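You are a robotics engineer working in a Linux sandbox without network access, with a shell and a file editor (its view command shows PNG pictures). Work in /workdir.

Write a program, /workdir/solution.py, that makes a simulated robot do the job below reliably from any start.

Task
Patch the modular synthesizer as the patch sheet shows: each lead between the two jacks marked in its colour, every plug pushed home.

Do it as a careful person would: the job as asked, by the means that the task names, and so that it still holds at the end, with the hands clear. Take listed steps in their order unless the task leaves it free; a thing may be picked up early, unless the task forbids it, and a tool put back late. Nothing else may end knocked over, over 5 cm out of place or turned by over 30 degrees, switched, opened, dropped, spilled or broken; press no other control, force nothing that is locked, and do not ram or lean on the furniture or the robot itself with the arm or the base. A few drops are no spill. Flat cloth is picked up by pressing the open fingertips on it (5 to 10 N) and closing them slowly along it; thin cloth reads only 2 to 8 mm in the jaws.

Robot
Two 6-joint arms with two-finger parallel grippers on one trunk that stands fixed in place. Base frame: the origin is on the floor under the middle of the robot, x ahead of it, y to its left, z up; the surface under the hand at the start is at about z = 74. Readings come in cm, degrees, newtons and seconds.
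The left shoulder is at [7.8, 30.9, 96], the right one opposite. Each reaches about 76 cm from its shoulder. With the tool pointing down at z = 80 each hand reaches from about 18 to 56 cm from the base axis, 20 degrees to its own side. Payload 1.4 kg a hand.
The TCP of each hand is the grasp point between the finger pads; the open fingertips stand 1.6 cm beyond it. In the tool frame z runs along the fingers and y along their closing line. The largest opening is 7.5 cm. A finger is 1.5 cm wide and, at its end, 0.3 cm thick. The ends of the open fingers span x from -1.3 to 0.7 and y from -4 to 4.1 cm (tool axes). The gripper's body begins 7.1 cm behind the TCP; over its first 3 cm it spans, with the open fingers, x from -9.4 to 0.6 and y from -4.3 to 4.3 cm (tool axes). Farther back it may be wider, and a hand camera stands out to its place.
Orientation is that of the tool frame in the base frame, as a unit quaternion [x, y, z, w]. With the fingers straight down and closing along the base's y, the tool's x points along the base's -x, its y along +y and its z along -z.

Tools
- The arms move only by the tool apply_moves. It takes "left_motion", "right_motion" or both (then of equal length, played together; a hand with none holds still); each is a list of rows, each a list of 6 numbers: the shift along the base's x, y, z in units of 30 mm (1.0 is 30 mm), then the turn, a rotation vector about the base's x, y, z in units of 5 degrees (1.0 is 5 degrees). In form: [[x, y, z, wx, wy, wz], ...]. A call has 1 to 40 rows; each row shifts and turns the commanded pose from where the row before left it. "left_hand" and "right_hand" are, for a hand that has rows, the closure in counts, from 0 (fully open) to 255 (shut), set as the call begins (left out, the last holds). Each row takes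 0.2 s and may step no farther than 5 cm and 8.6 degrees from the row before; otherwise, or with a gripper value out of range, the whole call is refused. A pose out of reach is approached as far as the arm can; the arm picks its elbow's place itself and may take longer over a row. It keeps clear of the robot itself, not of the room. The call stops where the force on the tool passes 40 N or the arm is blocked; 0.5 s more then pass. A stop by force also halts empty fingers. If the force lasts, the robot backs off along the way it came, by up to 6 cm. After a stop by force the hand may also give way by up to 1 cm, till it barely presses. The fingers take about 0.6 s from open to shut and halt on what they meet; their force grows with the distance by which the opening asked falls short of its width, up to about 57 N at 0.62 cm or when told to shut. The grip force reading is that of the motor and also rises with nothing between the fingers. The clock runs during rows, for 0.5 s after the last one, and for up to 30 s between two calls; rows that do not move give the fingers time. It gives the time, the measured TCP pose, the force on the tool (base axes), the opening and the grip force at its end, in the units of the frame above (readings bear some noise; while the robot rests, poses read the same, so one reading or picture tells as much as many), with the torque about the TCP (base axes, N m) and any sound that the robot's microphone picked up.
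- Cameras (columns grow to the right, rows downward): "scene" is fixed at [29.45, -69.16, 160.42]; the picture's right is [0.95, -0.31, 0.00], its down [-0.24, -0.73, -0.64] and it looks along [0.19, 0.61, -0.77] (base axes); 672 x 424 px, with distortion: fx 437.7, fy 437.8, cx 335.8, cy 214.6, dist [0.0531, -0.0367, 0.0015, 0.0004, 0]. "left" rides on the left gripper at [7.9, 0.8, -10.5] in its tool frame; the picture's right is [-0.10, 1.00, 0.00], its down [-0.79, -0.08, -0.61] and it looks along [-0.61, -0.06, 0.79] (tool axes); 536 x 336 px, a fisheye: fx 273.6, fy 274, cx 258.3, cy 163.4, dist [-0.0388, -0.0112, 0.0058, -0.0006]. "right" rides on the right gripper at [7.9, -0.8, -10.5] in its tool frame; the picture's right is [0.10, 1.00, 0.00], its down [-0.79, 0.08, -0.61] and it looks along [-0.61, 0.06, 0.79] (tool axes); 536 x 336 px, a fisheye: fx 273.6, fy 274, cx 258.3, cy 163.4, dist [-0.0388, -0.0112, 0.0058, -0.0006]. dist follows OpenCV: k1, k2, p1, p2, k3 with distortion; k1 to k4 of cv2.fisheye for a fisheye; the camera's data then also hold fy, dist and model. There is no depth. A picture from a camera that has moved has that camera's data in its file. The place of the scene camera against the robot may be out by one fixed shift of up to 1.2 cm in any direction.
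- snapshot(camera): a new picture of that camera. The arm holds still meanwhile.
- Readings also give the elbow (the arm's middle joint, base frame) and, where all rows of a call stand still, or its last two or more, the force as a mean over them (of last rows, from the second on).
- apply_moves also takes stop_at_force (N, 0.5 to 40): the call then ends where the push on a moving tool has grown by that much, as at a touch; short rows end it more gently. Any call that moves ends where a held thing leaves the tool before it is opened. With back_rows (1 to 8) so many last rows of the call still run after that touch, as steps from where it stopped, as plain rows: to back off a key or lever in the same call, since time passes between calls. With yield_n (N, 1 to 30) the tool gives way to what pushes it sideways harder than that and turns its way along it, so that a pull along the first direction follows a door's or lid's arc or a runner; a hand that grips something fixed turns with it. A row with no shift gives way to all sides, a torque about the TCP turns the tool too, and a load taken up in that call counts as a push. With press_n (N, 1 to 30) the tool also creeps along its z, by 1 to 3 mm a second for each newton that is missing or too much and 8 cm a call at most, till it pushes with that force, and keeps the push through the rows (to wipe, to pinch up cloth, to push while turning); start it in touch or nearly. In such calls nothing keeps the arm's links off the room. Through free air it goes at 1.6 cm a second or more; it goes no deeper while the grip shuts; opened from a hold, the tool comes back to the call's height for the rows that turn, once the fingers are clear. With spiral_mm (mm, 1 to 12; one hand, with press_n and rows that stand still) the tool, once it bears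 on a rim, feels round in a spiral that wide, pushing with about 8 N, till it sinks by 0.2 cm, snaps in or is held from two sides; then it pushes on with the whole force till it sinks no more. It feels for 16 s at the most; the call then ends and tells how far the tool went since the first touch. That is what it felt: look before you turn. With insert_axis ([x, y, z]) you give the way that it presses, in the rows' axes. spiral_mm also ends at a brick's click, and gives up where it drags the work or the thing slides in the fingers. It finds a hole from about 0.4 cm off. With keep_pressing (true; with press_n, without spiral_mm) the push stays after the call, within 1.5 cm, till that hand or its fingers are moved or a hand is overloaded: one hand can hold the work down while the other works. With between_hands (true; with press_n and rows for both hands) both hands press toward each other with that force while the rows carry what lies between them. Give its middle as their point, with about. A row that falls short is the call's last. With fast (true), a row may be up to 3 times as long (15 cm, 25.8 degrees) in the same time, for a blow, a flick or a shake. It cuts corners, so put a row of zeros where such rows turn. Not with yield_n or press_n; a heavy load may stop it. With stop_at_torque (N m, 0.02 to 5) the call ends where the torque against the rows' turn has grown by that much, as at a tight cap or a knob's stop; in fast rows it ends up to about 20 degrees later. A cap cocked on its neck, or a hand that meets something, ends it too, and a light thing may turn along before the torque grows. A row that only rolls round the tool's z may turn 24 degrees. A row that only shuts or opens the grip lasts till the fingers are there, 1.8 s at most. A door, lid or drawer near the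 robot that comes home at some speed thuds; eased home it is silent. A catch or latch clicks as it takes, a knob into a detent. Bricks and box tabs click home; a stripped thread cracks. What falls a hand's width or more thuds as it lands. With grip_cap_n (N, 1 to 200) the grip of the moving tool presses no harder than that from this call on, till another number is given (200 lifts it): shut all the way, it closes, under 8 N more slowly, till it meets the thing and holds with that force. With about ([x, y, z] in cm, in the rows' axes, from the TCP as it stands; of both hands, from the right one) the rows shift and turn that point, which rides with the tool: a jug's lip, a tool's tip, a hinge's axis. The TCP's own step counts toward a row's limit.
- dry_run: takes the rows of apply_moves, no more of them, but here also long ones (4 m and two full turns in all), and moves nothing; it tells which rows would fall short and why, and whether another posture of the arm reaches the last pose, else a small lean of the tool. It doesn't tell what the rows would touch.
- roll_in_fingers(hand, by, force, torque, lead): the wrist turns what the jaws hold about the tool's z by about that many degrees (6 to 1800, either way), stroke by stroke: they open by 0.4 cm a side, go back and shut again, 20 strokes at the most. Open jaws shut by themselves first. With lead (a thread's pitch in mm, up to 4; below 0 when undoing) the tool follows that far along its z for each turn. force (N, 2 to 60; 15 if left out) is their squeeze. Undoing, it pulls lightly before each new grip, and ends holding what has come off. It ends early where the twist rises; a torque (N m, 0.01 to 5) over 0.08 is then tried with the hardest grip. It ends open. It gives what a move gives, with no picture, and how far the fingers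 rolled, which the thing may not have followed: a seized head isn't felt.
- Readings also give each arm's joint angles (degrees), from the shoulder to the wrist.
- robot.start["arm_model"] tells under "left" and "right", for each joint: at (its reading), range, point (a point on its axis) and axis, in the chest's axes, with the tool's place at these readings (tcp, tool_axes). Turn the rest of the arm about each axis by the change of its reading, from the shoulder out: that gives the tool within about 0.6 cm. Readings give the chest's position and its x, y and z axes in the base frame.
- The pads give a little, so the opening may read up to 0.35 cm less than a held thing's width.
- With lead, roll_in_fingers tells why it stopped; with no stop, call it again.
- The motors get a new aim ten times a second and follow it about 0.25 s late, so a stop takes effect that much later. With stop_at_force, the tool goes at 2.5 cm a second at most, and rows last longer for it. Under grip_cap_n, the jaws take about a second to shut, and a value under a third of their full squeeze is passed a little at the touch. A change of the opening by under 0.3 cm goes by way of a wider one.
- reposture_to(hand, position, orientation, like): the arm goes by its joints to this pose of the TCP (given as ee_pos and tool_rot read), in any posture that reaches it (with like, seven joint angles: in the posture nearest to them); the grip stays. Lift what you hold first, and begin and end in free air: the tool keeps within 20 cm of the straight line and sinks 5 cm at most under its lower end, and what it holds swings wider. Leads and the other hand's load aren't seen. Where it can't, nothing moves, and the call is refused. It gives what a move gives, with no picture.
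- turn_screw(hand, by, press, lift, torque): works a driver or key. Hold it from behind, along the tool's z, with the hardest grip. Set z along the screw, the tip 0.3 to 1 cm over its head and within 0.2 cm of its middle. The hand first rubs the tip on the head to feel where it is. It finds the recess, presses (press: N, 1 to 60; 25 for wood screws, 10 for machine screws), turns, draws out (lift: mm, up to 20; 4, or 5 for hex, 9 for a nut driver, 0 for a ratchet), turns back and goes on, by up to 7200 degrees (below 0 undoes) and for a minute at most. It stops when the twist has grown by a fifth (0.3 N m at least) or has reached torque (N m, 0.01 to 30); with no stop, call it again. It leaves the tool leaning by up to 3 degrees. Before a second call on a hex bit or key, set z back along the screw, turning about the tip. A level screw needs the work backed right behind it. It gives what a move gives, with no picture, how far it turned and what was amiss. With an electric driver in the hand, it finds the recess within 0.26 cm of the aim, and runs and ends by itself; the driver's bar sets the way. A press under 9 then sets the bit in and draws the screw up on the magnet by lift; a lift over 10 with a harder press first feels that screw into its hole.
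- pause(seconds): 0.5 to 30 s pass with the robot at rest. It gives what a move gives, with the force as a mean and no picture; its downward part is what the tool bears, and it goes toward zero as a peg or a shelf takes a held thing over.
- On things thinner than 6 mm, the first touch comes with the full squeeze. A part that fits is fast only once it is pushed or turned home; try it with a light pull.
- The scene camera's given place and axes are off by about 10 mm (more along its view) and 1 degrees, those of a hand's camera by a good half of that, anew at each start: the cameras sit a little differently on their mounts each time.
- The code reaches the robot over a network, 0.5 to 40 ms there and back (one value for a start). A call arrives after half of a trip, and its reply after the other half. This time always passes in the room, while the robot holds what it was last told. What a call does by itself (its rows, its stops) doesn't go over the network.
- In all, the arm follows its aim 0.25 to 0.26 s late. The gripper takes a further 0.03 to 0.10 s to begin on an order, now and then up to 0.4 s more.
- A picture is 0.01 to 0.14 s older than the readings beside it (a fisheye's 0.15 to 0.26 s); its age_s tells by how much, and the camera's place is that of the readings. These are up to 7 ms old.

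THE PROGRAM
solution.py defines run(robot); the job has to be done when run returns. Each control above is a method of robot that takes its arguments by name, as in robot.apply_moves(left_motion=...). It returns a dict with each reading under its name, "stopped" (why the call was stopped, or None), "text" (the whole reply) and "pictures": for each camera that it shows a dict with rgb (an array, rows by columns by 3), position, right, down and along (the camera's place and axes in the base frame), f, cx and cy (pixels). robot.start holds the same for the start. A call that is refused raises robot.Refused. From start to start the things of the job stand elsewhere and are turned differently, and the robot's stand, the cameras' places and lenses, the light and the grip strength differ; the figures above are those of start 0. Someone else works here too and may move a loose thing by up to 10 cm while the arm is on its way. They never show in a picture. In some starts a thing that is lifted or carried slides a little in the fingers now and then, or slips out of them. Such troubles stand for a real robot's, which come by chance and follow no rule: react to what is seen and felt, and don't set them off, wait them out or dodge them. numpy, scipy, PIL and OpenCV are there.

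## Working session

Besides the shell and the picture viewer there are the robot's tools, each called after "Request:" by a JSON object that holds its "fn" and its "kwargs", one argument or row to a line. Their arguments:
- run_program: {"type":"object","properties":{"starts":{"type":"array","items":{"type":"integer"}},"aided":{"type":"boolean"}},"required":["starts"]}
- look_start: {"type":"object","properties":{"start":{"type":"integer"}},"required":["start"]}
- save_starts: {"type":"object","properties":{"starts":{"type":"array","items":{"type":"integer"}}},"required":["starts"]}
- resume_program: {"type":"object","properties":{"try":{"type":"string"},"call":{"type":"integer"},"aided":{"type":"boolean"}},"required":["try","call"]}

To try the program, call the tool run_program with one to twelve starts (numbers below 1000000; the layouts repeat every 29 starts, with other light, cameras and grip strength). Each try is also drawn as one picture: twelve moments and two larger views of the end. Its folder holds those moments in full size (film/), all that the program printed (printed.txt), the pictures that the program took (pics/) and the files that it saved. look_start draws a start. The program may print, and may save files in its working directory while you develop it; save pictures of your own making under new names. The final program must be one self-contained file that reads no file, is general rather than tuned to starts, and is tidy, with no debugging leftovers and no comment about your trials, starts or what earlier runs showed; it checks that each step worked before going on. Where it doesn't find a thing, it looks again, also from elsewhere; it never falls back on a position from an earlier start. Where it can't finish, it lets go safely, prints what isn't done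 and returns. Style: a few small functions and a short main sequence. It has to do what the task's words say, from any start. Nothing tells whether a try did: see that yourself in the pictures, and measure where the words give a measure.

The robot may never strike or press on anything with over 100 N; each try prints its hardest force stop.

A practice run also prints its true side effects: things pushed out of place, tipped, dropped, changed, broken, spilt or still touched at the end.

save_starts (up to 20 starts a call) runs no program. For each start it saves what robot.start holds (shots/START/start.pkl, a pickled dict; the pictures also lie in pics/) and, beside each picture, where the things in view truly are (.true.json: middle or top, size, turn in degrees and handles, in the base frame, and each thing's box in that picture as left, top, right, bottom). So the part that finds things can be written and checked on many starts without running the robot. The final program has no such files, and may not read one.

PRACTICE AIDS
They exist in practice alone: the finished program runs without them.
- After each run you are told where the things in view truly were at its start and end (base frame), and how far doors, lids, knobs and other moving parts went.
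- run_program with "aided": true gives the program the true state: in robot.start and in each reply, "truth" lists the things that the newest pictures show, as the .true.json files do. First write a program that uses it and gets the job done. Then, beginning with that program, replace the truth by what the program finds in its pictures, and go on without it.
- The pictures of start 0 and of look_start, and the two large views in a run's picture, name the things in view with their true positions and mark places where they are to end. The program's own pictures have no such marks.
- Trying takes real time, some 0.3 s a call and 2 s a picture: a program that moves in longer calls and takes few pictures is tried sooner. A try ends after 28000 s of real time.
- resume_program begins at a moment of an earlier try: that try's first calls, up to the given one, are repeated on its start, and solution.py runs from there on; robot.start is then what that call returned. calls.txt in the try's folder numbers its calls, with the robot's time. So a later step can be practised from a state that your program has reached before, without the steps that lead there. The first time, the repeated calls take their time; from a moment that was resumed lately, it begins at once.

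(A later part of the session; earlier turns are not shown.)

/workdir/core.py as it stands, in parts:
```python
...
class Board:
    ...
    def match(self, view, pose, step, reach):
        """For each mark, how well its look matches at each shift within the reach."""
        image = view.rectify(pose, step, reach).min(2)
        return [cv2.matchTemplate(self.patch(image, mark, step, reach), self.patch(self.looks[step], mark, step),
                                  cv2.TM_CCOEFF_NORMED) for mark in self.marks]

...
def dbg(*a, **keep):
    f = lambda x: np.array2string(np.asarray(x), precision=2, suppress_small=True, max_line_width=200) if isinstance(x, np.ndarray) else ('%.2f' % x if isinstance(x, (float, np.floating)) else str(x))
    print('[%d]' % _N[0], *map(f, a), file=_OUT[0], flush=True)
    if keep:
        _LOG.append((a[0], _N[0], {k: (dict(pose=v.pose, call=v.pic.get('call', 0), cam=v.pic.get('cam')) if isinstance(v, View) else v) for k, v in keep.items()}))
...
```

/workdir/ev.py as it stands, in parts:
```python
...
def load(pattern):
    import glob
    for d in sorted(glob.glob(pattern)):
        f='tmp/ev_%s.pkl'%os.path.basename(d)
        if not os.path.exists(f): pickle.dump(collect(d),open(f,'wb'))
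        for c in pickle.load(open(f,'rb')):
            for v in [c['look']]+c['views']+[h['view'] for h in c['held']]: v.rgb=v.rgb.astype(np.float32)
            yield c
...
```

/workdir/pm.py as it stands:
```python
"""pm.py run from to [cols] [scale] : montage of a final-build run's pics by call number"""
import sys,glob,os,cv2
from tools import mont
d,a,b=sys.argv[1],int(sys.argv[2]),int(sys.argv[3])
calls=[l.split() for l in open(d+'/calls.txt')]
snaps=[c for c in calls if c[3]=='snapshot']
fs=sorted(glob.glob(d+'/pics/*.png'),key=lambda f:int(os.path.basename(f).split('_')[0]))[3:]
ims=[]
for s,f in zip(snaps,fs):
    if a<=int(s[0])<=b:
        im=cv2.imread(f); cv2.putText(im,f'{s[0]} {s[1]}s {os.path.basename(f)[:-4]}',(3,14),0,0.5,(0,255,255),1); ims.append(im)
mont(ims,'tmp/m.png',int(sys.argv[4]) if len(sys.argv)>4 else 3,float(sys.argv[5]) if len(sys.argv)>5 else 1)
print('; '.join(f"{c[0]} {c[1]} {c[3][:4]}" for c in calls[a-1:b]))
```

View /workdir/tmp/m.png

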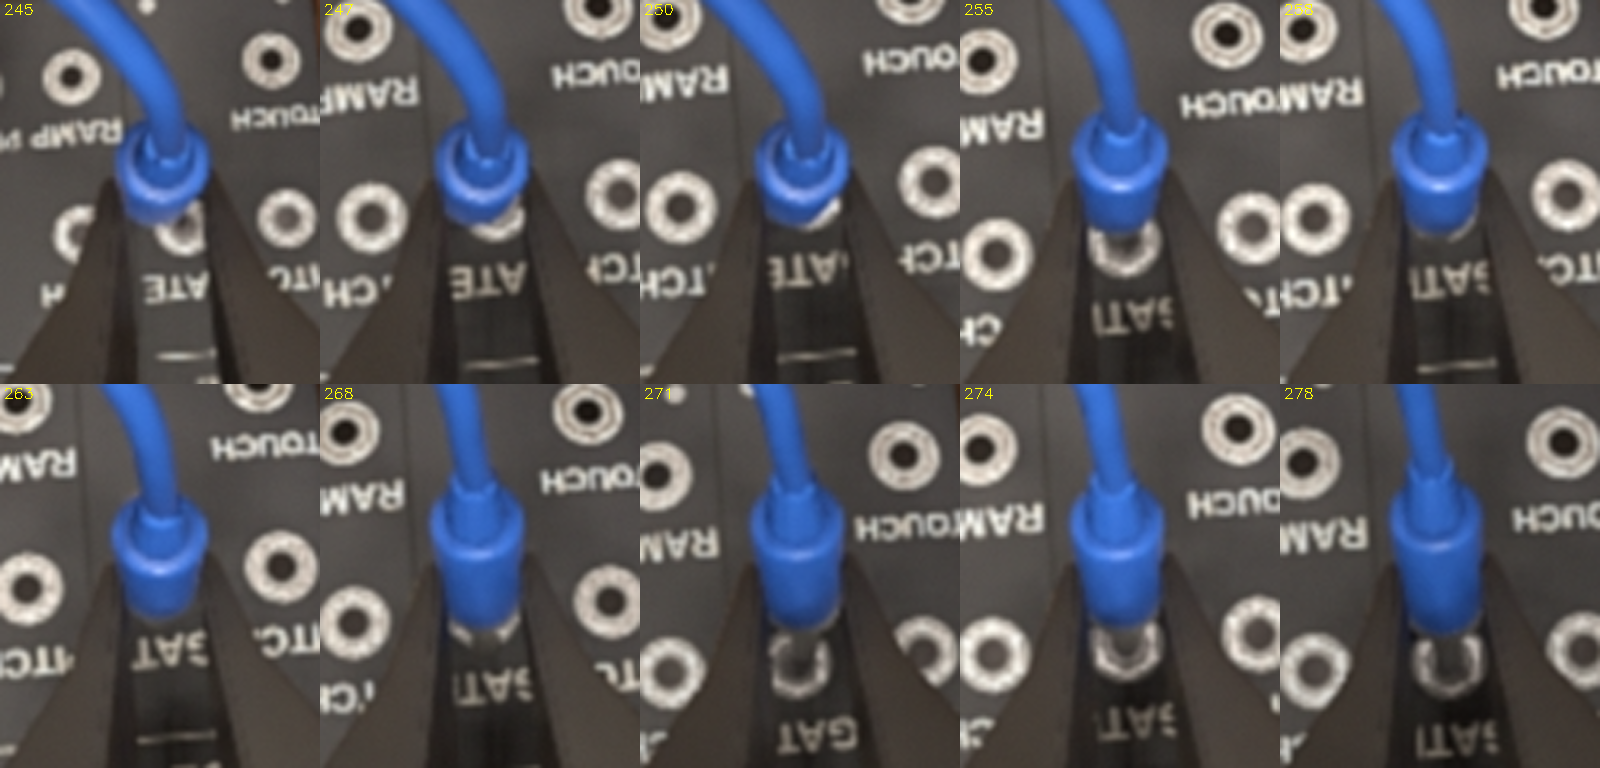

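```bash
cd /workdir && python3 t81.py runs/044_start415 left blue 9 245 247 250 255 258 263 268 271 274 278; cat src/dbg.py | head -80; grep -n "DBG" src/7_job.py src/6_fetch.py | cut -c1-220
```

```text
245 23 grasp [ 0.82 -0.1   1.56] 48.6 tip [-4.95 -0.21 -0.03] axis [ 1.   -0.01  0.02] tcp [-10.75  -0.23   1.44] cam [ 36.07  28.72 103.18] fingers depth -8.05
247 23 grasp [ 0.84 -0.09  1.55] 48.7 tip [-0.48 -0.11  0.11] axis [ 1.   -0.01  0.01] tcp [-6.25 -0.17  1.63] cam [38.87 28.8  99.68] fingers depth -3.48
250 23 grasp [ 0.9  -0.09  1.53] 48.1 tip [-0.09  0.02  0.43] axis [ 1.   -0.01 -0.  ] tcp [-5.79 -0.04  1.96] cam [39.69 28.89 99.48] fingers depth -2.84
255 23 grasp [ 1.12 -0.06  1.58] 44.7 tip [-0.17  0.1  -0.34] axis [ 1.   -0.02  0.03] tcp [-5.69  0.11  1.09] cam [39.36 28.96 99.09] fingers depth -2.43
258 25 grasp [ 1.21 -0.02  1.55] 44.5 tip [-0.47 -0.1   0.5 ] axis [ 1.   -0.03  0.05] tcp [-5.93  0.07  1.8 ] cam [39.49 28.76 99.78] fingers depth -2.79
263 23 grasp [ 1.27 -0.03  1.54] 44.6 tip [-0.36  0.1   0.81] axis [ 1.   -0.01  0.01] tcp [-5.71  0.14  2.27] cam [40.45 28.71 99.87] fingers depth -2.21
268 23 grasp [ 1.36 -0.01  1.6 ] 36.2 tip [-0.2   0.04  0.74] axis [ 0.99 -0.    0.14] tcp [-5.61  0.05  1.59] cam [40.24 28.64 99.56] fingers depth -1.90
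271 21 grasp [ 1.28 -0.01  1.63] 36.1 tip [-0.52  0.22 -0.41] axis [ 0.97 -0.    0.24] tcp [-6.07  0.23 -0.12] cam [37.35 28.48 98.48] fingers depth -3.36
274 21 grasp [ 1.33 -0.02  1.62] 36.1 tip [ 0.44  0.06 -0.05] axis [0.97 0.01 0.23] tcp [-5.07  0.03  0.29] cam [38.39 28.61 97.76] fingers depth -2.31
278 21 grasp [ 1.39 -0.01  1.64] 31.4 tip [0.56 0.01 0.  ] axis [0.95 0.01 0.3 ] tcp [-4.89 -0.02 -0.01] cam [38.38 28.5  97.5 ] fingers depth -2.02


# ---- development logging and replay
import pickle as _pk, time as _tm, glob as _gl, os as _os, traceback as _tb
_LOG = []; _OUT = [None]; _N = [0]; _REC = []; _WAY = {}
REPLAY = eval(_os.environ.get('REPLAY', 'None'))
def dbg(*a, **keep):
    f = lambda x: np.array2string(np.asarray(x), precision=2, suppress_small=True, max_line_width=200) if isinstance(x, np.ndarray) else ('%.2f' % x if isinstance(x, (float, np.floating)) else str(x))
    print('[%d]' % _N[0], *map(f, a), file=_OUT[0], flush=True)
    if keep:
        _LOG.append((a[0], _N[0], {k: (dict(pose=v.pose, call=v.pic.get('call', 0), cam=v.pic.get('cam')) if isinstance(v, View) else v) for k, v in keep.items()}))
_vi = View.__init__
def _vinit(self, picture, *a, **k):
    _vi(self, picture, *a, **k); self.pic = picture
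View.__init__ = _vinit
def _slim(r):
    return {**r, 'pictures': {c: {**p, 'rgb': cv2.imencode('.png', np.asarray(p['rgb'], np.uint8))[1]} for c, p in r['pictures'].items()}}
def _full(r):
    return {**r, 'pictures': {c: {**p, 'rgb': cv2.imdecode(p['rgb'], 1)} for c, p in r['pictures'].items()}}
def load_run(d):
    return _pk.load(open(d + '/log.pkl', 'rb')), _pk.load(open(d + '/rec.pkl', 'rb'))
def view_of(rec, v):
    return View(_full(rec[v['call']][2])['pictures'][v['cam']], v['pose'])
class EndOfReplay(BaseException): pass
class _Rec:
    def __init__(s, r):
        s._r = r; s._old = _pk.load(open(REPLAY[0] + '/rec.pkl', 'rb'))[:REPLAY[1] + 1] if REPLAY else []
        s.start = _full(s._old[0][2]) if REPLAY else r.start; s.Refused = r.Refused if r else ValueError
        for c, p in s.start['pictures'].items(): p.update(call=0, cam=c)
        _REC.append(('start', {}, _slim(s.start))); s._warned = False
    def __getattr__(s, k):
        def call(**kw):
            _N[0] += 1
            if _N[0] < len(s._old):
                ok, okw, r = s._old[_N[0]]; r = _full(r)
                same = ok == k and okw.keys() == kw.keys() and all(np.shape(okw[x]) == np.shape(kw[x]) and (okw[x] == kw[x] or np.allclose(okw[x], kw[x], atol=.02)) for x in kw)
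                if not same and not s._warned: dbg('  !! REPLAY DIVERGES', k, ok); s._warned = True
                if ok != k: raise EndOfReplay()
            elif s._r is None: raise EndOfReplay()
            else: r = getattr(s._r, k)(**kw)
            for c, p in r['pictures'].items(): p.update(call=_N[0], cam=c)
            _REC.append((k, kw, _slim(r)))
            extra = [l for l in r['text'].split('\n') if not l.startswith(('left_', 'right_', 'clock', 'chest', 'left joints', 'right joints', 'taken', 'stops so far'))]
            if extra or r.get('stopped'): dbg('  !!', k, r.get('stopped'), extra)
            if r.get('truth'): _LOG.append(('truth', _N[0], r['truth']))
            return r
        return call
if 'run' in globals():
    _run = run
    def run(robot):
        _OUT[0] = open('dbg.txt', 'w'); t = _tm.time()
        try: _run(_Rec(robot))
        finally:
            print('real time %.0f s, cpu %.0f s' % (_tm.time() - t, _tm.process_time())); _pk.dump(_LOG, open('log.pkl', 'wb')); _pk.dump(_REC, open('rec.pkl', 'wb'))
src/7_job.py:27:    grasp = inv(plug) @ arm.pose  #DBG
src/7_job.py:28:    dbg("held", share, view.located, arm.width, grasp[:3, 3], np.degrees(np.arcsin(grasp[0, [2, 1]])), "tip", apply(inv(socket(view.panel, jack, roll)) @ plug, (TIP, 0, 0)), v=view, tool=arm.pose, plug=pl
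src/7_job.py:53:        dbg("stir", force, tip)  #DBG
src/7_job.py:64:    dbg("wiggle", arm.side, ends[0][1] - ends[1][1], *ends)  #DBG
src/7_job.py:73:            dbg("try" if depth > -2 else "poise", lean)  #DBG
src/7_job.py:133:    dbg("regrip", difference(arm.pose @ inv(PUSH_GRASP), seated(mouth, depth)))  #DBG
src/7_job.py:141:        dbg("push", force, arm.snapped, difference(arm.pose @ inv(PUSH_GRASP), seated(mouth, depth)), arm.force, arm.width)  #DBG
src/7_job.py:156:    dbg("reach_for", view.located, v=view)  #DBG
src/7_job.py:194:    dbg("twist", arm.side, rolls, twist)  #DBG
src/7_job.py:203:        dbg("  twisted", arm.width, difference(arm.pose, poses[-1]), arm.force)  #DBG
src/7_job.py:243:            dbg("HOME", colour, jack)  #DBG
src/7_job.py:264:            dbg("TROUBLE", trouble)  #DBG
src/7_job.py:268:            dbg("TROUBLE", trouble)  #DBG
src/7_job.py:281:    for view in views: dbg("final", v=view)  #DBG
src/7_job.py:284:        dbg("  seen", colour, jack, np.array(scores))  #DBG
src/7_job.py:286:            dbg("CHECK", colour, jack, "gone")  #DBG
src/6_fetch.py:44:        dbg("lookout", colour, bench.busy.side, len(spots), v=view)  #DBG
src/6_fetch.py:84:                _WAY[id(way[0])] = (roll, round(yaw))  #DBG
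src/6_fetch.py:86:    dbg("plan", apply(inv(bench.level), plug[:3, 3]), heading(plug[:, 0]), [(round(cost), arm.side, int(jack), roll, _WAY[id(poses)]) for cost, (arm, jack, roll), poses, _ in options])  #DBG
src/6_fetch.py:94:    dbg("flanks", *(sample(leads, view.project(apply(plug, flank * (1, side, 1)))).mean() for side in (1, -1)))  #DBG
src/6_fetch.py:105:        dbg("plug", share, plug[:3, 3], difference(plug, lying(plug))[3:], heading(plug[:, 0]), v=view, plug=plug, tool=arm.pose, colour=colour)  #DBG
src/6_fetch.py:162:                    dbg("relay", arm.side, "margin", margin, "along", along, "yaw", yaw, "roll", roll, "pitch", pitch, "twist", twist, spot[:3, 3], heading(spot[:, 0]))  #DBG
src/6_fetch.py:187:    dbg("laid", share, difference(plug, spot), v=view, tool=arm.pose, plug=plug, colour=colour, width=arm.width)  #DBG
```

```bash
cd /workdir && ls -d runs/03[23]_* runs/04[012]_* | wc -l; ls runs/042_start363; sed -n 27,28p src/7_job.py; grep -n -B14 -A8 wiggle runs/042_start370/dbg.txt | head -70 | cut -c1-200
```

```text
60
calls.txt
dbg.txt
film
film.png
log.pkl
pics
printed.txt
rec.pkl
solution.py
    grasp = inv(plug) @ arm.pose  #DBG
    dbg("held", share, view.located, arm.width, grasp[:3, 3], np.degrees(np.arcsin(grasp[0, [2, 1]])), "tip", apply(inv(socket(view.panel, jack, roll)) @ plug, (TIP, 0, 0)), v=view, tool=arm.pose, plug=plug, colour=colour, width=arm.width)  #DBG
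80-[24] held 0.89 True 1.28 [ 0.83 -0.01  1.  ] [51.13  0.44] tip [-4.74  0.09  0.11]
81-[24] try 2
82-[25]   move left 4 [33.11 32.43 85.61] err [ 0.04  0.06 -0.06] [ 0.13 -0.26  0.2 ] dq [ -0.12   3.59   3.37 -10.89  -0.51  -0.33] qerr [-0.08 -0.09  0.23 -0.41  0.11  0.13] F [ 0.2 -0.3  2.8] w 1.2
83-[26]   marks 27
84-[26]   errors left [ 0.52 -0.16  0.48 -2.21 -0.54  0.82 -0.18  0.72  0.4 ] miss [ 0.08  0.02 -0.    0.37  0.17 -0.25] chi 1.72
85-[26] held 0.89 True 1.28 [ 0.79 -0.01  1.  ] [51.29  0.54] tip [-0.48  0.05 -0.07]
86-[26]   trim [ 0.05 -0.07] [-0.4  -0.67]
87-[27]   trim [ 0.1  -0.17] [-0.6 -0.8]
88-[28]   trim [-0.08 -0.13] [-0.74 -0.56]
89-[29]   trim [-0.04  0.06] [-0.58  0.49]
90-[30]   move left 4 [34.05 32.59 84.45] err [-0.48  0.14  0.65] [ 0.42  1.23 -0.02] dq [ 0.04  3.95 -1.37 -2.58 -0.    0.04] qerr [-0.04 -0.55 -0.63  2.38  0.5  -0.04] F [-7.2 -0.7  4.7] w 1.28
91-[31]   marks 26
92-[31]   errors left [ 0.64 -0.19  0.47 -2.24 -0.52  0.81 -0.19  0.72  0.4 ] miss [ 0.02  0.1   0.03  0.12  0.13 -0.24] chi 1.00
93-[31] held 0.89 True 1.28 [ 0.81 -0.    1.  ] [51.21 -0.19] tip [ 0.91 -0.03 -0.04]
94:[34] wiggle left 0.48 [ 0.85  0.14 -0.03] [ 0.89 -0.34  0.01] [ 0.89 -0.06  0.01]
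95-[37]   move left 7 [33.56 32.57 84.82] err [-0.04  0.08  0.07] [0.11 0.19 0.11] dq [ -0.12 -12.91  14.9  -15.68  -0.03   0.4 ] qerr [-0.08  0.01 -0.2   0.38  0.13  0.  ] F [ 6.  -0.7 -0.5] w 2.36
96-[37] regrip [-0.08  0.08  0.02 -0.02  0.18  0.16]
97-[39] push 12 False [ 0.6   0.01  0.07  0.02 -0.42  0.02] [-9.3 -1.1  8.6] 1.27
98-[40] push 16 False [ 1.07 -0.03  0.16 -0.12  0.28 -0.04] [-9.  -1.  11.5] 1.27
99-[41] push 20 False [ 1.74 -0.01  0.15 -0.02 -0.02 -0.07] [-8.1 -0.3 15.2] 1.27
100-[42]   !! apply_moves None ['heard: snap']
101-[42] push 24 True [ 1.98 -0.07  0.22 -0.03 -0.22 -0.09] [-13.5   0.3  23.2] 1.27
102-[44] HOME yellow 2
--
128-[56]   marks 24
129-[56]   errors left [ 0.41 -0.09  0.65 -2.26 -0.4   0.89 -0.15  0.71  0.45] miss [ 0.32 -0.15  0.05  0.69  0.89 -0.14] chi 11.87
130-[56] held 0.96 True 1.29 [ 0.89 -0.02  0.96] [49.22  0.33] tip [-4.95  0.19  0.25]
131-[56] try 4
132-[57]   move left 5 [33.35 23.65 85.41] err [ 0.02  0.02 -0.08] [ 0.1   0.02 -0.28] dq [ -0.54   3.63   3.83 -11.5    0.2   -0.56] qerr [ 0.04  0.17 -0.03 -0.1   0.1  -0.24] F [ 0.1 -1.8  3.5] w 1.
133-[58]   marks 24
134-[58]   errors left [ 0.59 -0.11  0.51 -2.34 -0.33  0.88 -0.18  0.7   0.44] miss [ 0.09  0.18  0.04  0.2   0.49 -0.37] chi 3.78
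135-[58] held 0.88 True 1.29 [ 0.84 -0.01  0.96] [49.23  0.24] tip [-0.48 -0.29 -0.04]
136-[58]   trim [-0.29 -0.04] [-0.69  0.49]
137-[59]   trim [-0.01  0.06] [-0.59  0.48]
138-[60]   move left 4 [34.37 23.86 84.38] err [-0.4   0.04  0.76] [ 0.2   0.57 -0.1 ] dq [-0.52  4.25 -1.5  -2.74  0.02 -0.52] qerr [ 0.12 -1.05 -0.3   1.94  0.08  0.02] F [-6.7  0.3  5.3] w 1.29
139-[61]   marks 25
140-[61]   errors left [ 0.71 -0.12  0.51 -2.34 -0.29  0.89 -0.19  0.7   0.44] miss [-0.06  0.09  0.    0.17  0.08 -0.19] chi 1.02
141-[61] held 0.88 True 1.29 [ 0.81 -0.01  0.96] [48.98  0.35] tip [0.93 0.05 0.06]
142:[64] wiggle left 0.53 [ 0.85  0.22 -0.02] [ 0.83 -0.31  0.08] [ 0.93 -0.    0.13]
143-[67]   move left 7 [34.08 23.87 84.8 ] err [0.05 0.07 0.04] [-0.13 -0.05  0.09] dq [  1.52 -12.15  14.14 -15.     3.14   2.1 ] qerr [-0.22 -0.05 -0.04  0.   -0.14 -0.1 ] F [ 5.9  0.1 -0.1] w 2.41
144-[67] regrip [-0.    0.07  0.07 -0.15 -0.05 -0.06]
145-[69] push 12 False [ 0.93  0.03  0.15 -0.45 -0.55  0.08] [-7.3  0.3  6.8] 1.29
146-[70] push 16 False [ 1.55 -0.03  0.23 -0.36 -0.07  0.2 ] [-11.1  -0.6  11.4] 1.29
147-[71]   !! apply_moves None ['heard: snap']
148-[71] push 20 True [ 2.24  0.01  0.25 -0.51 -0.34  0.14] [-8.4 -1.  15.9] 1.29
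149-[73] HOME yellow 4
150-[74]   move left 9 [31.06 23.81 96.2 ] err [-0.09  0.12  0.12] [-0.15 -0.36  0.02] dq [  2.41 -15.91  -6.64  22.66   0.44   2.38] qerr [-0.24 -0.64  0.36 -0.11 -0.09 -0.21] F [-0.2  1.  -4. ] w 2.
--
188-[107] held 0.84 True 1.29 [-0.17 -0.01  0.97] [48.41 -0.38] tip [-3.76 -0.79  0.01]
189-[107] try 0
190-[108]   move right 4 [33.66 11.75 86.49] err [-0.01 -0.11 -0.04] [-0.48 -0.3   0.04] dq [-1.39  5.72 -4.63 -1.82 -0.95 -1.46] qerr [ 0.09 -0.12  0.13  0.12  0.55 -0.04] F [-9.2 -9.3 -1.2] w 1.29
191-[109]   marks 27
192-[109]   errors right [-0.47  0.46 -0.39 -4.15  0.71  0.86 -2.31  0.2   0.29] miss [ 0.08  0.2  -0.   -0.15  0.21  0.19] chi 2.47
193-[109] held 0.77 True 1.29 [-0.18 -0.01  0.97] [48.52 -0.4 ] tip [-0.49 -0.21  0.05]
194-[109]   trim [-0.21  0.05] [-0.93 -1.13]
195-[110]   trim [0.21 0.12] [-1.35 -1.12]
196-[111]   trim [0.1  0.06] [ 0.68 -1.15]
197-[112]   trim [0.07 0.02] [ 0.83 -1.05]
198-[113]   move right 5 [34.71 11.8  85.05] err [-0.36 -0.08  0.44] [0.12 0.59 0.44] dq [-1.07  4.66 -4.2  -0.18 -0.16 -1.1 ] qerr [ 0.07 -0.56  0.2   0.78 -0.54 -0.3 ] F [-12.  -10.5   0.1] w 1.29
199-[114]   marks 27
200-[114]   errors right [-0.56  0.48 -0.37 -4.23  0.74  0.73 -2.37  0.19  0.37] miss [0.03 0.1  0.11 0.05 0.13 0.21] chi 1.60
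201-[114] held 0.80 True 1.29 [0.04 0.02 0.91] [49.71 -0.45] tip [ 0.91 -0.05 -0.09]
202:[117] wiggle right 0.50 [ 0.74  0.04 -0.29] [ 0.96 -0.46 -0.  ] [ 1.   -0.17  0.1 ]
203-[120]   move right 9 [34.62 11.95 84.33] err [ 0.09 -0.04 -0.37] [-0.07  0.37 -0.14] dq [  5.68 -11.18  19.03 -15.94  17.94   7.58] qerr [-0.18  0.58 -0.23 -0.06 -0.24  0.02] F [ 7.5  8.7 -0.1] w 
204-[120] regrip [ 0.35 -0.1  -0.1   0.08  0.29 -0.27]
205-[122] push 12 False [ 1.6  -0.17  0.1   0.4  -1.07 -0.54] [-8.9 -2.8  7.7] 1.30
206-[123]   !! apply_moves None ['heard: snap']
207-[123] push 16 True [ 2.82 -0.12  0.24  0.71 -0.84 -0.51] [-13.3  -5.7  11.5] 1.30
208-[124] push 20 True [ 2.9  -0.1   0.31  0.05 -0.29 -0.69] [-15.6  -5.6  18. ] 1.30
209-[126] HOME purple 6
```

```bash
cd /workdir && cat > t110.py <<'E'
"""insertion statistics from dev logs: plug's angle to the jack at release, grasp height, tries, outcome"""
import glob,re,pickle,numpy as np
rows=[]
for d in sorted(glob.glob('runs/03[23]_*')+glob.glob('runs/04[012]_*')):
    try: log=pickle.load(open(d+'/log.pkl','rb'))
    except Exception as e: print(d,e); continue
    held={n:k for name,n,k in log if name=='held'}
    cur=None
    for l in open(d+'/dbg.txt'):
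        m=re.match(r'\[(\d+)\] +(\S+) ?(.*)',l)
        if not m: continue
        n,tag,rest=int(m[1]),m[2],m[3]
        if tag=='held':
            v=[float(x) for x in re.findall(r'-?\d+\.?\d*',rest)]
            k=held[n]; tilt=-np.degrees(np.arcsin(k['plug'][2,0]))-55
            e=dict(n=n,share=v[0],g=v[2:5],pitch=v[5],tip=v[7:10],tilt=tilt,colour=k['colour'])
            if cur is None: cur=dict(d=d,h=[],tries=0,stirs=0,wig=None,rel=False)
            cur['h'].append(e)
        elif cur is None: continue
        elif tag=='try': cur['tries']+=1
        elif tag=='stir': cur['stirs']+=1
        elif tag=='wiggle': cur['wig']=float(rest.split()[1])
        elif tag in('HOME','TROUBLE'):
            cur['out']=tag if tag=='HOME' else rest; rows.append(cur); cur=None
pickle.dump(rows,open('tmp/ins.pkl','wb'))
ok=[r for r in rows if r['out']=='HOME']
print(len(rows),len(ok))
q=[0,1,5,25,50,75,95,99,100]
print('tilt at release',np.percentile([r['h'][-1]['tilt'] for r in ok],q).round(1))
print('depth at release',np.percentile([r['h'][-1]['tip'][0] for r in ok],q).round(2))
print('first grasp z',np.percentile([r['h'][0]['g'][2] for r in ok],q).round(2))
print('pitch change',np.percentile([r['h'][-1]['pitch']-r['h'][0]['pitch'] for r in ok],q).round(1))
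print('last pitch',np.percentile([r['h'][-1]['pitch'] for r in ok],q).round(1))
print('tries',np.bincount([r['tries'] for r in ok]))
for r in rows:
    a,b=r['h'][0],r['h'][-1]
    if r['out']!='HOME' or abs(b['tilt'])>9 or a['g'][2]>1.4 or r['tries']>2 or b['tip'][0]<0.55:
        print(r['d'][5:],b['n'],a['colour'],'g0',a['g'],a['pitch'],'g1',b['g'],b['pitch'],'tilt %.1f'%b['tilt'],'tip',b['tip'],'tries',r['tries'],'wig',r['wig'],r['out'][:40])
E
python3 t110.py
```

```text
713 707
tilt at release [-8.6 -7.  -4.8 -3.  -0.9  0.6  1.5  2.1  5. ]
depth at release [0.63 0.66 0.77 0.91 0.99 1.09 1.22 1.41 1.82]
first grasp z [0.53 0.61 0.79 0.92 0.94 0.97 1.03 1.19 1.52]
pitch change [-4.9 -2.5 -0.8 -0.2  0.   0.2  1.   2.   6.4]
last pitch [41.7 46.8 47.7 48.4 48.9 50.1 52.8 54.9 58.1]
tries [  0 689  15   2   1]
032_start202 107 purple g0 [0.41, -0.02, 1.52] 48.38 g1 [0.36, -0.02, 1.51] 48.24 tilt -1.6 tip [1.01, 0.11, 0.02] tries 1 wig None HOME
032_start210 148 purple g0 [0.91, -0.01, 1.2] 47.52 g1 [0.42, -0.02, 1.35] 50.69 tilt -1.8 tip [0.82, -0.08, -0.07] tries 5 wig None the purple plug did not stay in its jack
032_start210 472 orange g0 [1.49, 0.0, 0.82] 41.51 g1 [1.49, 0.0, 0.82] 41.51 tilt -6.0 tip [-5.76, 0.09, 1.07] tries 0 wig None the hand cannot bring a plug to its jack
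032_start213 226 blue g0 [0.64, 0.01, 1.05] 48.47 g1 [0.65, 0.02, 1.04] 48.14 tilt -0.4 tip [1.01, -0.17, 0.07] tries 4 wig None HOME
032_start94 133 purple g0 [0.88, -0.05, 1.35] 51.08 g1 [0.96, -0.05, 1.34] 50.9 tilt -3.8 tip [0.57, -0.04, -0.41] tries 3 wig None the purple plug did not stay in its jack
032_start94 244 blue g0 [-0.01, -0.04, 1.46] 51.07 g1 [0.01, -0.05, 1.49] 48.22 tilt -2.1 tip [1.08, 0.33, 0.11] tries 1 wig None HOME
033_start259 437 green g0 [0.45, 0.03, 1.1] 48.14 g1 [-1.27, -0.01, 0.88] 54.42 tilt 2.6 tip [0.22, -0.22, -1.15] tries 3 wig None the green plug has slipped out
040_start315 212 blue g0 [0.03, -0.09, 1.7] 48.36 g1 [0.03, -0.09, 1.7] 48.36 tilt -0.6 tip [-4.46, -0.18, -0.17] tries 0 wig None the blue plug and its jack are not in si
040_start321 480 green g0 [2.89, 0.02, 1.03] 53.96 g1 [2.89, 0.02, 1.03] 53.96 tilt 5.5 tip [-6.91, 0.02, -0.15] tries 0 wig None the hand cannot bring a plug to its jack
040_start329 222 blue g0 [0.09, 0.01, 0.99] 48.19 g1 [0.19, 0.02, 0.96] 51.8 tilt 0.9 tip [0.83, 0.0, -0.56] tries 3 wig 0.37 HOME
042_start363 269 blue g0 [0.89, 0.02, 0.93] 51.2 g1 [0.82, 0.02, 0.93] 49.23 tilt -3.4 tip [0.87, -0.03, 0.02] tries 3 wig 0.29 HOME
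```

```bash
cd /workdir && cat > t111.py <<'E'
import pickle,numpy as np
rows=pickle.load(open('tmp/ins.pkl','rb'))
ok=[r for r in rows if r['out']=='HOME']
for r in rows:
    p=[h['pitch'] for h in r['h']]; x=[h['g'][0] for h in r['h']]
    if min(p)<44 or max(p)>57 or r['tries']>1 or np.ptp(x)>0.8:
        print(r['d'][5:],r['h'][0]['colour'],r['tries'],r['out'][:32],'|',' '.join('%.0f/%.1f/%.1f%s'%(h['pitch'],h['g'][0],h['g'][2],'' if h['share']>.6 else '?') for h in r['h']))
E
python3 t111.py; python3 pm.py runs/044_start418 60 150 4 0.75 | cut -c1-1500
```

```text
032_start210 purple 5 the purple plug did not stay in  | 48/0.9/1.2? 48/0.7/1.2? 48/0.6/1.3? 48/0.8/1.2? 48/0.7/1.2? 48/0.8/1.2? 48/0.7/1.3? 48/0.8/1.2? 48/0.8/1.2? 47/0.9/1.2? 48/0.5/1.3? 48/0.7/1.3? 45/0.7/1.3 48/0.6/1.3? 51/0.4/1.4?
032_start210 red 2 HOME | 48/0.2/0.9 49/0.2/0.9 49/0.2/0.9 54/0.3/0.9 54/0.3/0.9 55/0.1/0.9 55/-0.0/0.9 55/0.2/0.8
032_start210 orange 0 the hand cannot bring a plug to  | 42/1.5/0.8
032_start213 blue 4 HOME | 48/0.6/1.1 49/0.6/1.1 49/0.6/1.1 48/0.6/1.1 48/0.6/1.1 48/0.6/1.1 48/0.6/1.1 49/0.5/1.1 48/0.6/1.1 49/0.6/1.1 48/0.6/1.1 48/0.6/1.1 48/0.7/1.0
032_start213 green 2 HOME | 48/0.2/1.0 48/0.1/1.0 48/0.1/1.0? 48/0.2/1.0 48/0.1/1.0 48/0.1/1.0 48/0.2/1.0
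032_start228 orange 2 HOME | 48/0.6/0.9 48/0.6/0.9 48/0.6/0.9 48/0.6/0.9 48/0.5/0.9 48/0.6/0.9
032_start94 purple 3 the purple plug did not stay in  | 51/0.9/1.4? 51/0.9/1.3? 51/0.9/1.3? 51/0.9/1.3? 51/0.9/1.3? 51/0.9/1.3? 51/0.9/1.4? 51/1.0/1.3? 51/0.9/1.3? 51/1.0/1.3?
033_start235 green 2 HOME | 54/1.8/0.6 54/1.8/0.6 53/1.8/0.5 54/1.8/0.6 54/1.8/0.6 54/1.8/0.6
033_start238 green 2 HOME | 55/1.8/0.6 55/1.7/0.6 54/1.8/0.6 55/1.8/0.6 55/1.7/0.6 54/1.8/0.6
033_start249 purple 2 HOME | 54/0.4/0.6 54/0.4/0.6 51/0.1/0.7? 54/0.4/0.6 58/0.3/0.6 54/0.3/0.6 54/0.4/0.6
033_start257 orange 2 HOME | 48/0.6/0.9 48/0.6/0.9 49/0.6/0.9 48/0.6/0.9 48/0.6/0.9 48/0.6/0.9 48/0.6/0.9
033_start257 green 2 HOME | 50/1.4/1.2 51/1.5/1.2 51/1.5/1.2 49/1.4/1.2 49/1.5/1.2 49/1.4/1.2 49/1.5/1.2
033_start258 green 2 HOME | 48/0.2/1.0? 51/0.7/0.9 52/2.3/0.7 51/2.3/0.7 51/2.3/0.7 54/2.2/0.8
033_start259 green 3 the green plug has slipped out | 48/0.5/1.1? 52/-1.1/0.9 51/-1.3/0.9 54/-1.1/0.9 54/-1.1/0.9 54/-1.1/0.9 54/-1.2/0.9 48/-1.1/1.0 54/-1.3/0.9
033_start268 green 1 HOME | 54/1.5/0.5 54/1.5/0.5 58/1.5/0.6 58/1.5/0.6
040_start307 orange 2 HOME | 48/0.7/1.0 48/0.6/1.0 48/0.6/1.0 48/0.7/0.9 48/0.6/1.0 48/0.6/1.0 48/0.7/1.0
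040_start308 green 1 HOME | 54/1.6/0.7 58/1.6/0.8 54/1.5/0.7
040_start329 purple 1 HOME | 50/0.0/0.9 48/-0.4/1.0 45/-1.1/1.2
040_start329 blue 3 HOME | 48/0.1/1.0 54/0.2/0.9 54/0.2/0.9 54/0.2/0.9 54/0.2/0.9 48/-0.1/1.0 54/0.1/1.0 54/-0.0/1.0 52/0.2/1.0
040_start339 orange 1 HOME | 42/0.2/1.0 42/0.2/1.1 41/0.2/1.0 42/0.3/1.0
040_start339 green 1 HOME | 58/1.0/0.6 54/0.9/0.6 58/0.8/0.6 54/0.9/0.6
040_start343 green 1 HOME | 58/0.3/0.7 54/0.2/0.7 54/0.3/0.7
041_start308 green 1 HOME | 54/2.1/0.7 58/2.1/0.8 54/2.1/0.7
041_start325 green 1 HOME | 57/2.1/0.7 57/2.0/0.7 57/2.0/0.7 58/2.2/0.7
041_start350 green 2 HOME | 55/2.3/0.9 52/2.2/0.8 52/2.3/0.8 52/2.2/0.8 56/2.2/1.0 56/2.3/1.0
041_start366 green 1 HOME | 58/0.6/0.5? 58/0.2/0.5 54/0.3/0.5 58/0.2/0.5?
042_start308 green 1 HOME | 54/1.4/0.6 58/1.3/0.7 54/1.4/0.6
042_start325 green 2 HOME | 57/1.4/0.7 54/1.4/0.6 54/1.4/0.6 57/1.3/0.7 58/1.3/0.7 58/1.3/0.7
042_start363 blue 3 HOME | 51/0.9/0.9? 50/0.8/0.9 51/0.9/0.9 49/0.8/0.9 51/0.9/0.9 50/0.8/0.9 49/0.7/0.9 50/0.9/0.9 49/0.8/0.9
042_start366 green 2 HOME | 57/1.4/0.7 54/1.4/0.6 54/1.4/0.6 54/1.4/0.6 54/1.6/0.6 58/1.4/0.7
042_start371 purple 2 HOME | 49/0.8/1.0 49/0.8/0.9 51/0.9/0.9 49/0.8/0.9 51/0.9/1.0 49/0.7/1.0 49/0.9/0.9
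042_start379 green 2 HOME | 55/1.4/1.0 51/1.4/0.9 52/1.5/0.9 52/1.5/0.9 51/1.5/0.9 52/1.5/0.9
042_start380 green 1 HOME | 54/1.0/0.6? 54/0.9/0.6 58/0.9/0.7
60 109.7 appl; 61 111.0 appl; 62 112.1 appl; 63 113.2 appl; 64 114.7 appl; 65 117.0 appl; 66 118.6 appl; 67 120.1 appl; 68 121.4 appl; 69 122.7 appl; 70 123.8 appl; 71 124.9 appl; 72 126.4 appl; 73 128.0 appl; 74 129.5 appl; 75 131.0 appl; 76 132.7 appl; 77 134.0 appl; 78 135.3 appl; 79 136.8 appl; 80 139.5 appl; 81 142.6 appl; 82 146.9 appl; 83 146.9 snap; 84 150.3 appl; 85 150.3 snap; 86 152.4 appl; 87 152.4 snap; 88 155.1 appl; 89 156.4 appl; 90 158.1 appl; 91 164.7 appl; 92 164.7 snap; 93 167.3 appl; 94 167.3 snap; 95 169.3 appl; 96 170.4 appl; 97 172.3 appl; 98 172.3 snap; 99 174.6 appl; 100 176.1 appl; 101 177.5 appl; 102 178.6 appl; 103 180.1 appl; 104 182.8 appl; 105 184.3 appl; 106 186.2 appl; 107 187.5 appl; 108 188.8 appl; 109 190.4 appl; 110 191.9 appl; 111 194.6 appl; 112 197.1 appl; 113 197.1 snap; 114 199.4 appl; 115 199.4 snap; 116 205.2 appl; 117 205.2 snap; 118 207.2 appl; 119 207.2 snap; 120 209.9 appl; 121 211.4 appl; 122 212.9 appl; 123 220.7 appl; 124 220.7 snap; 125 223.4 appl; 126 223.4 snap; 127 225.8 appl; 128 227.7 appl; 129 227.7 snap; 130 231.4 appl; 131 234.2 appl; 132 236.9 appl; 133 236.9 snap; 134 239.6 appl; 135 241.2 appl; 136 242.5 appl; 137 244.8 appl; 138 245.5 repo; 139 254.0 appl; 140 256.1 appl; 141 257.9 appl; 142 259.4 appl; 143 262.7 appl; 144 263.4 repo; 145 267.1 appl; 146 270.2 appl; 147 270.2 snap; 148 272.6 appl; 149 272.6 snap; 150 276.6 appl
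```

View /workdir/tmp/m.png

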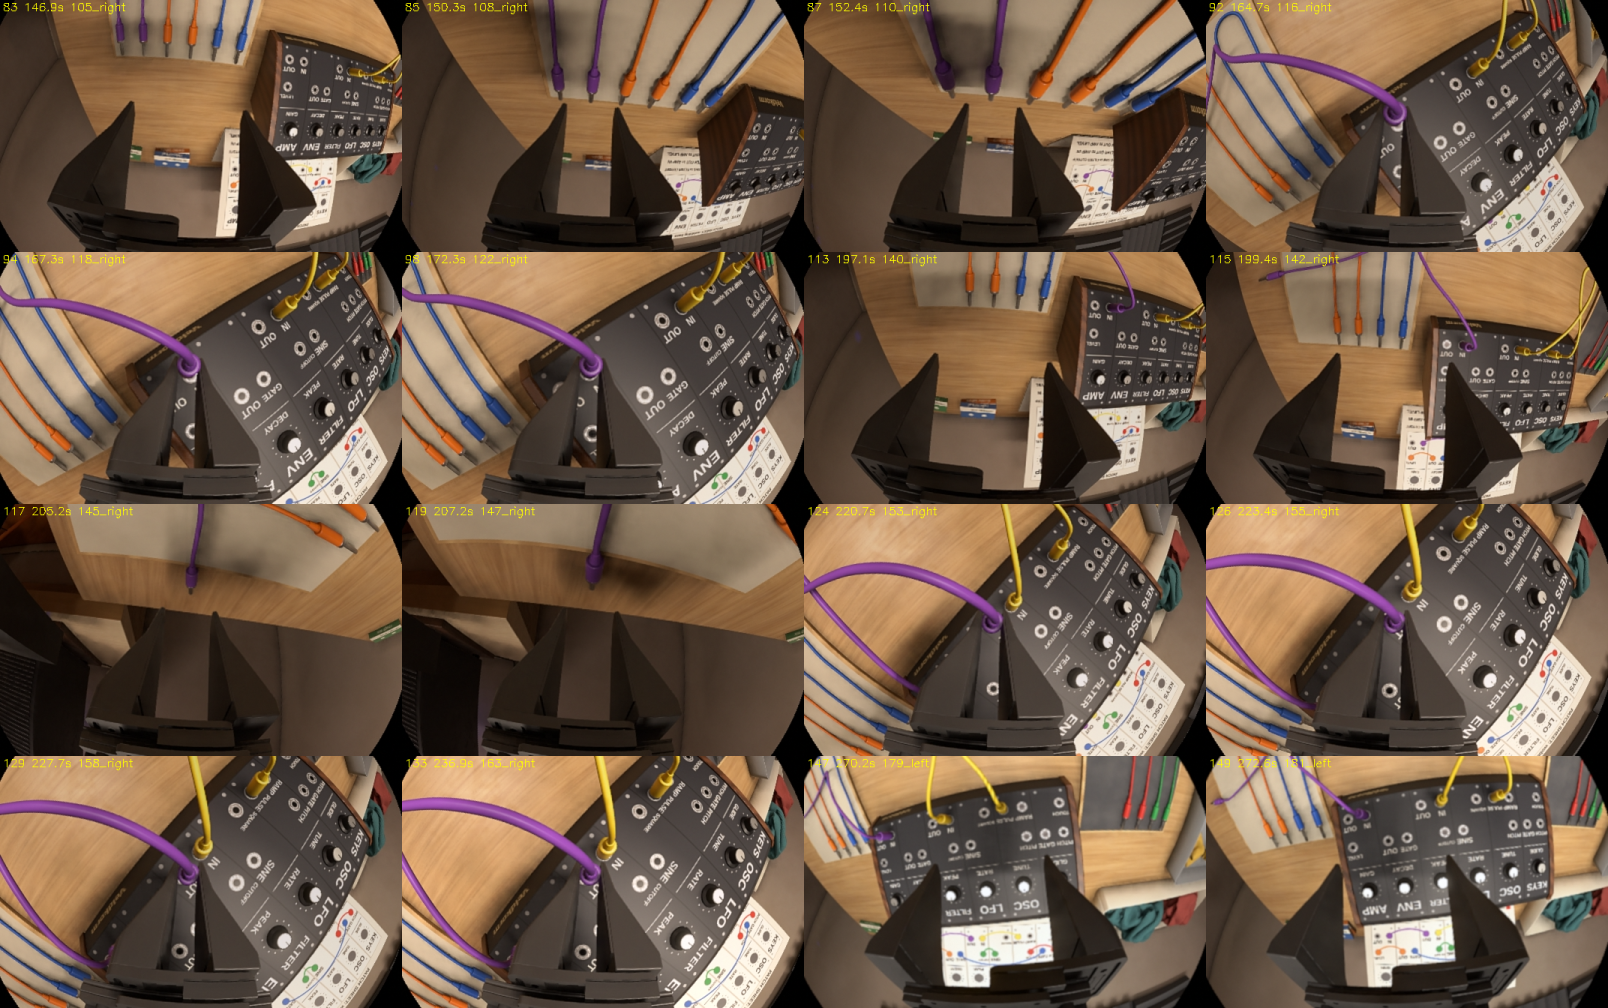

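```bash
cd /workdir && cat runs/03[23]_*/dbg.txt runs/04[012]_*/dbg.txt | grep -E '^\[[0-9]+\] (try|poise) ' | awk '{print $2,$3}' | sort | uniq -c | sort -k2,2 -k3,3n; python3 pm.py runs/044_start415 170 207 3 0.8 | cut -c1-900
```

```text
    669 poise 0
     23 poise 2
     21 poise 4
    346 try 0
    155 try 2
    168 try 4
     57 try 6
     13 try 8
      1 try 10
170 311.9 appl; 171 313.6 appl; 172 313.6 snap; 173 315.9 appl; 174 317.2 appl; 175 318.6 appl; 176 319.7 appl; 177 321.2 appl; 178 323.3 appl; 179 324.8 appl; 180 326.6 appl; 181 327.7 appl; 182 328.8 appl; 183 329.9 appl; 184 331.0 appl; 185 332.6 appl; 186 334.1 appl; 187 335.4 appl; 188 336.9 appl; 189 338.6 appl; 190 339.9 appl; 191 341.2 appl; 192 342.8 appl; 193 344.1 appl; 194 346.8 appl; 195 350.7 appl; 196 354.5 appl; 197 354.5 snap; 198 358.3 appl; 199 365.8 appl; 200 365.8 snap; 201 368.2 appl; 202 368.2 snap; 203 371.5 appl; 204 373.0 appl; 205 374.5 appl; 206 382.5 appl; 207 382.5 snap
```

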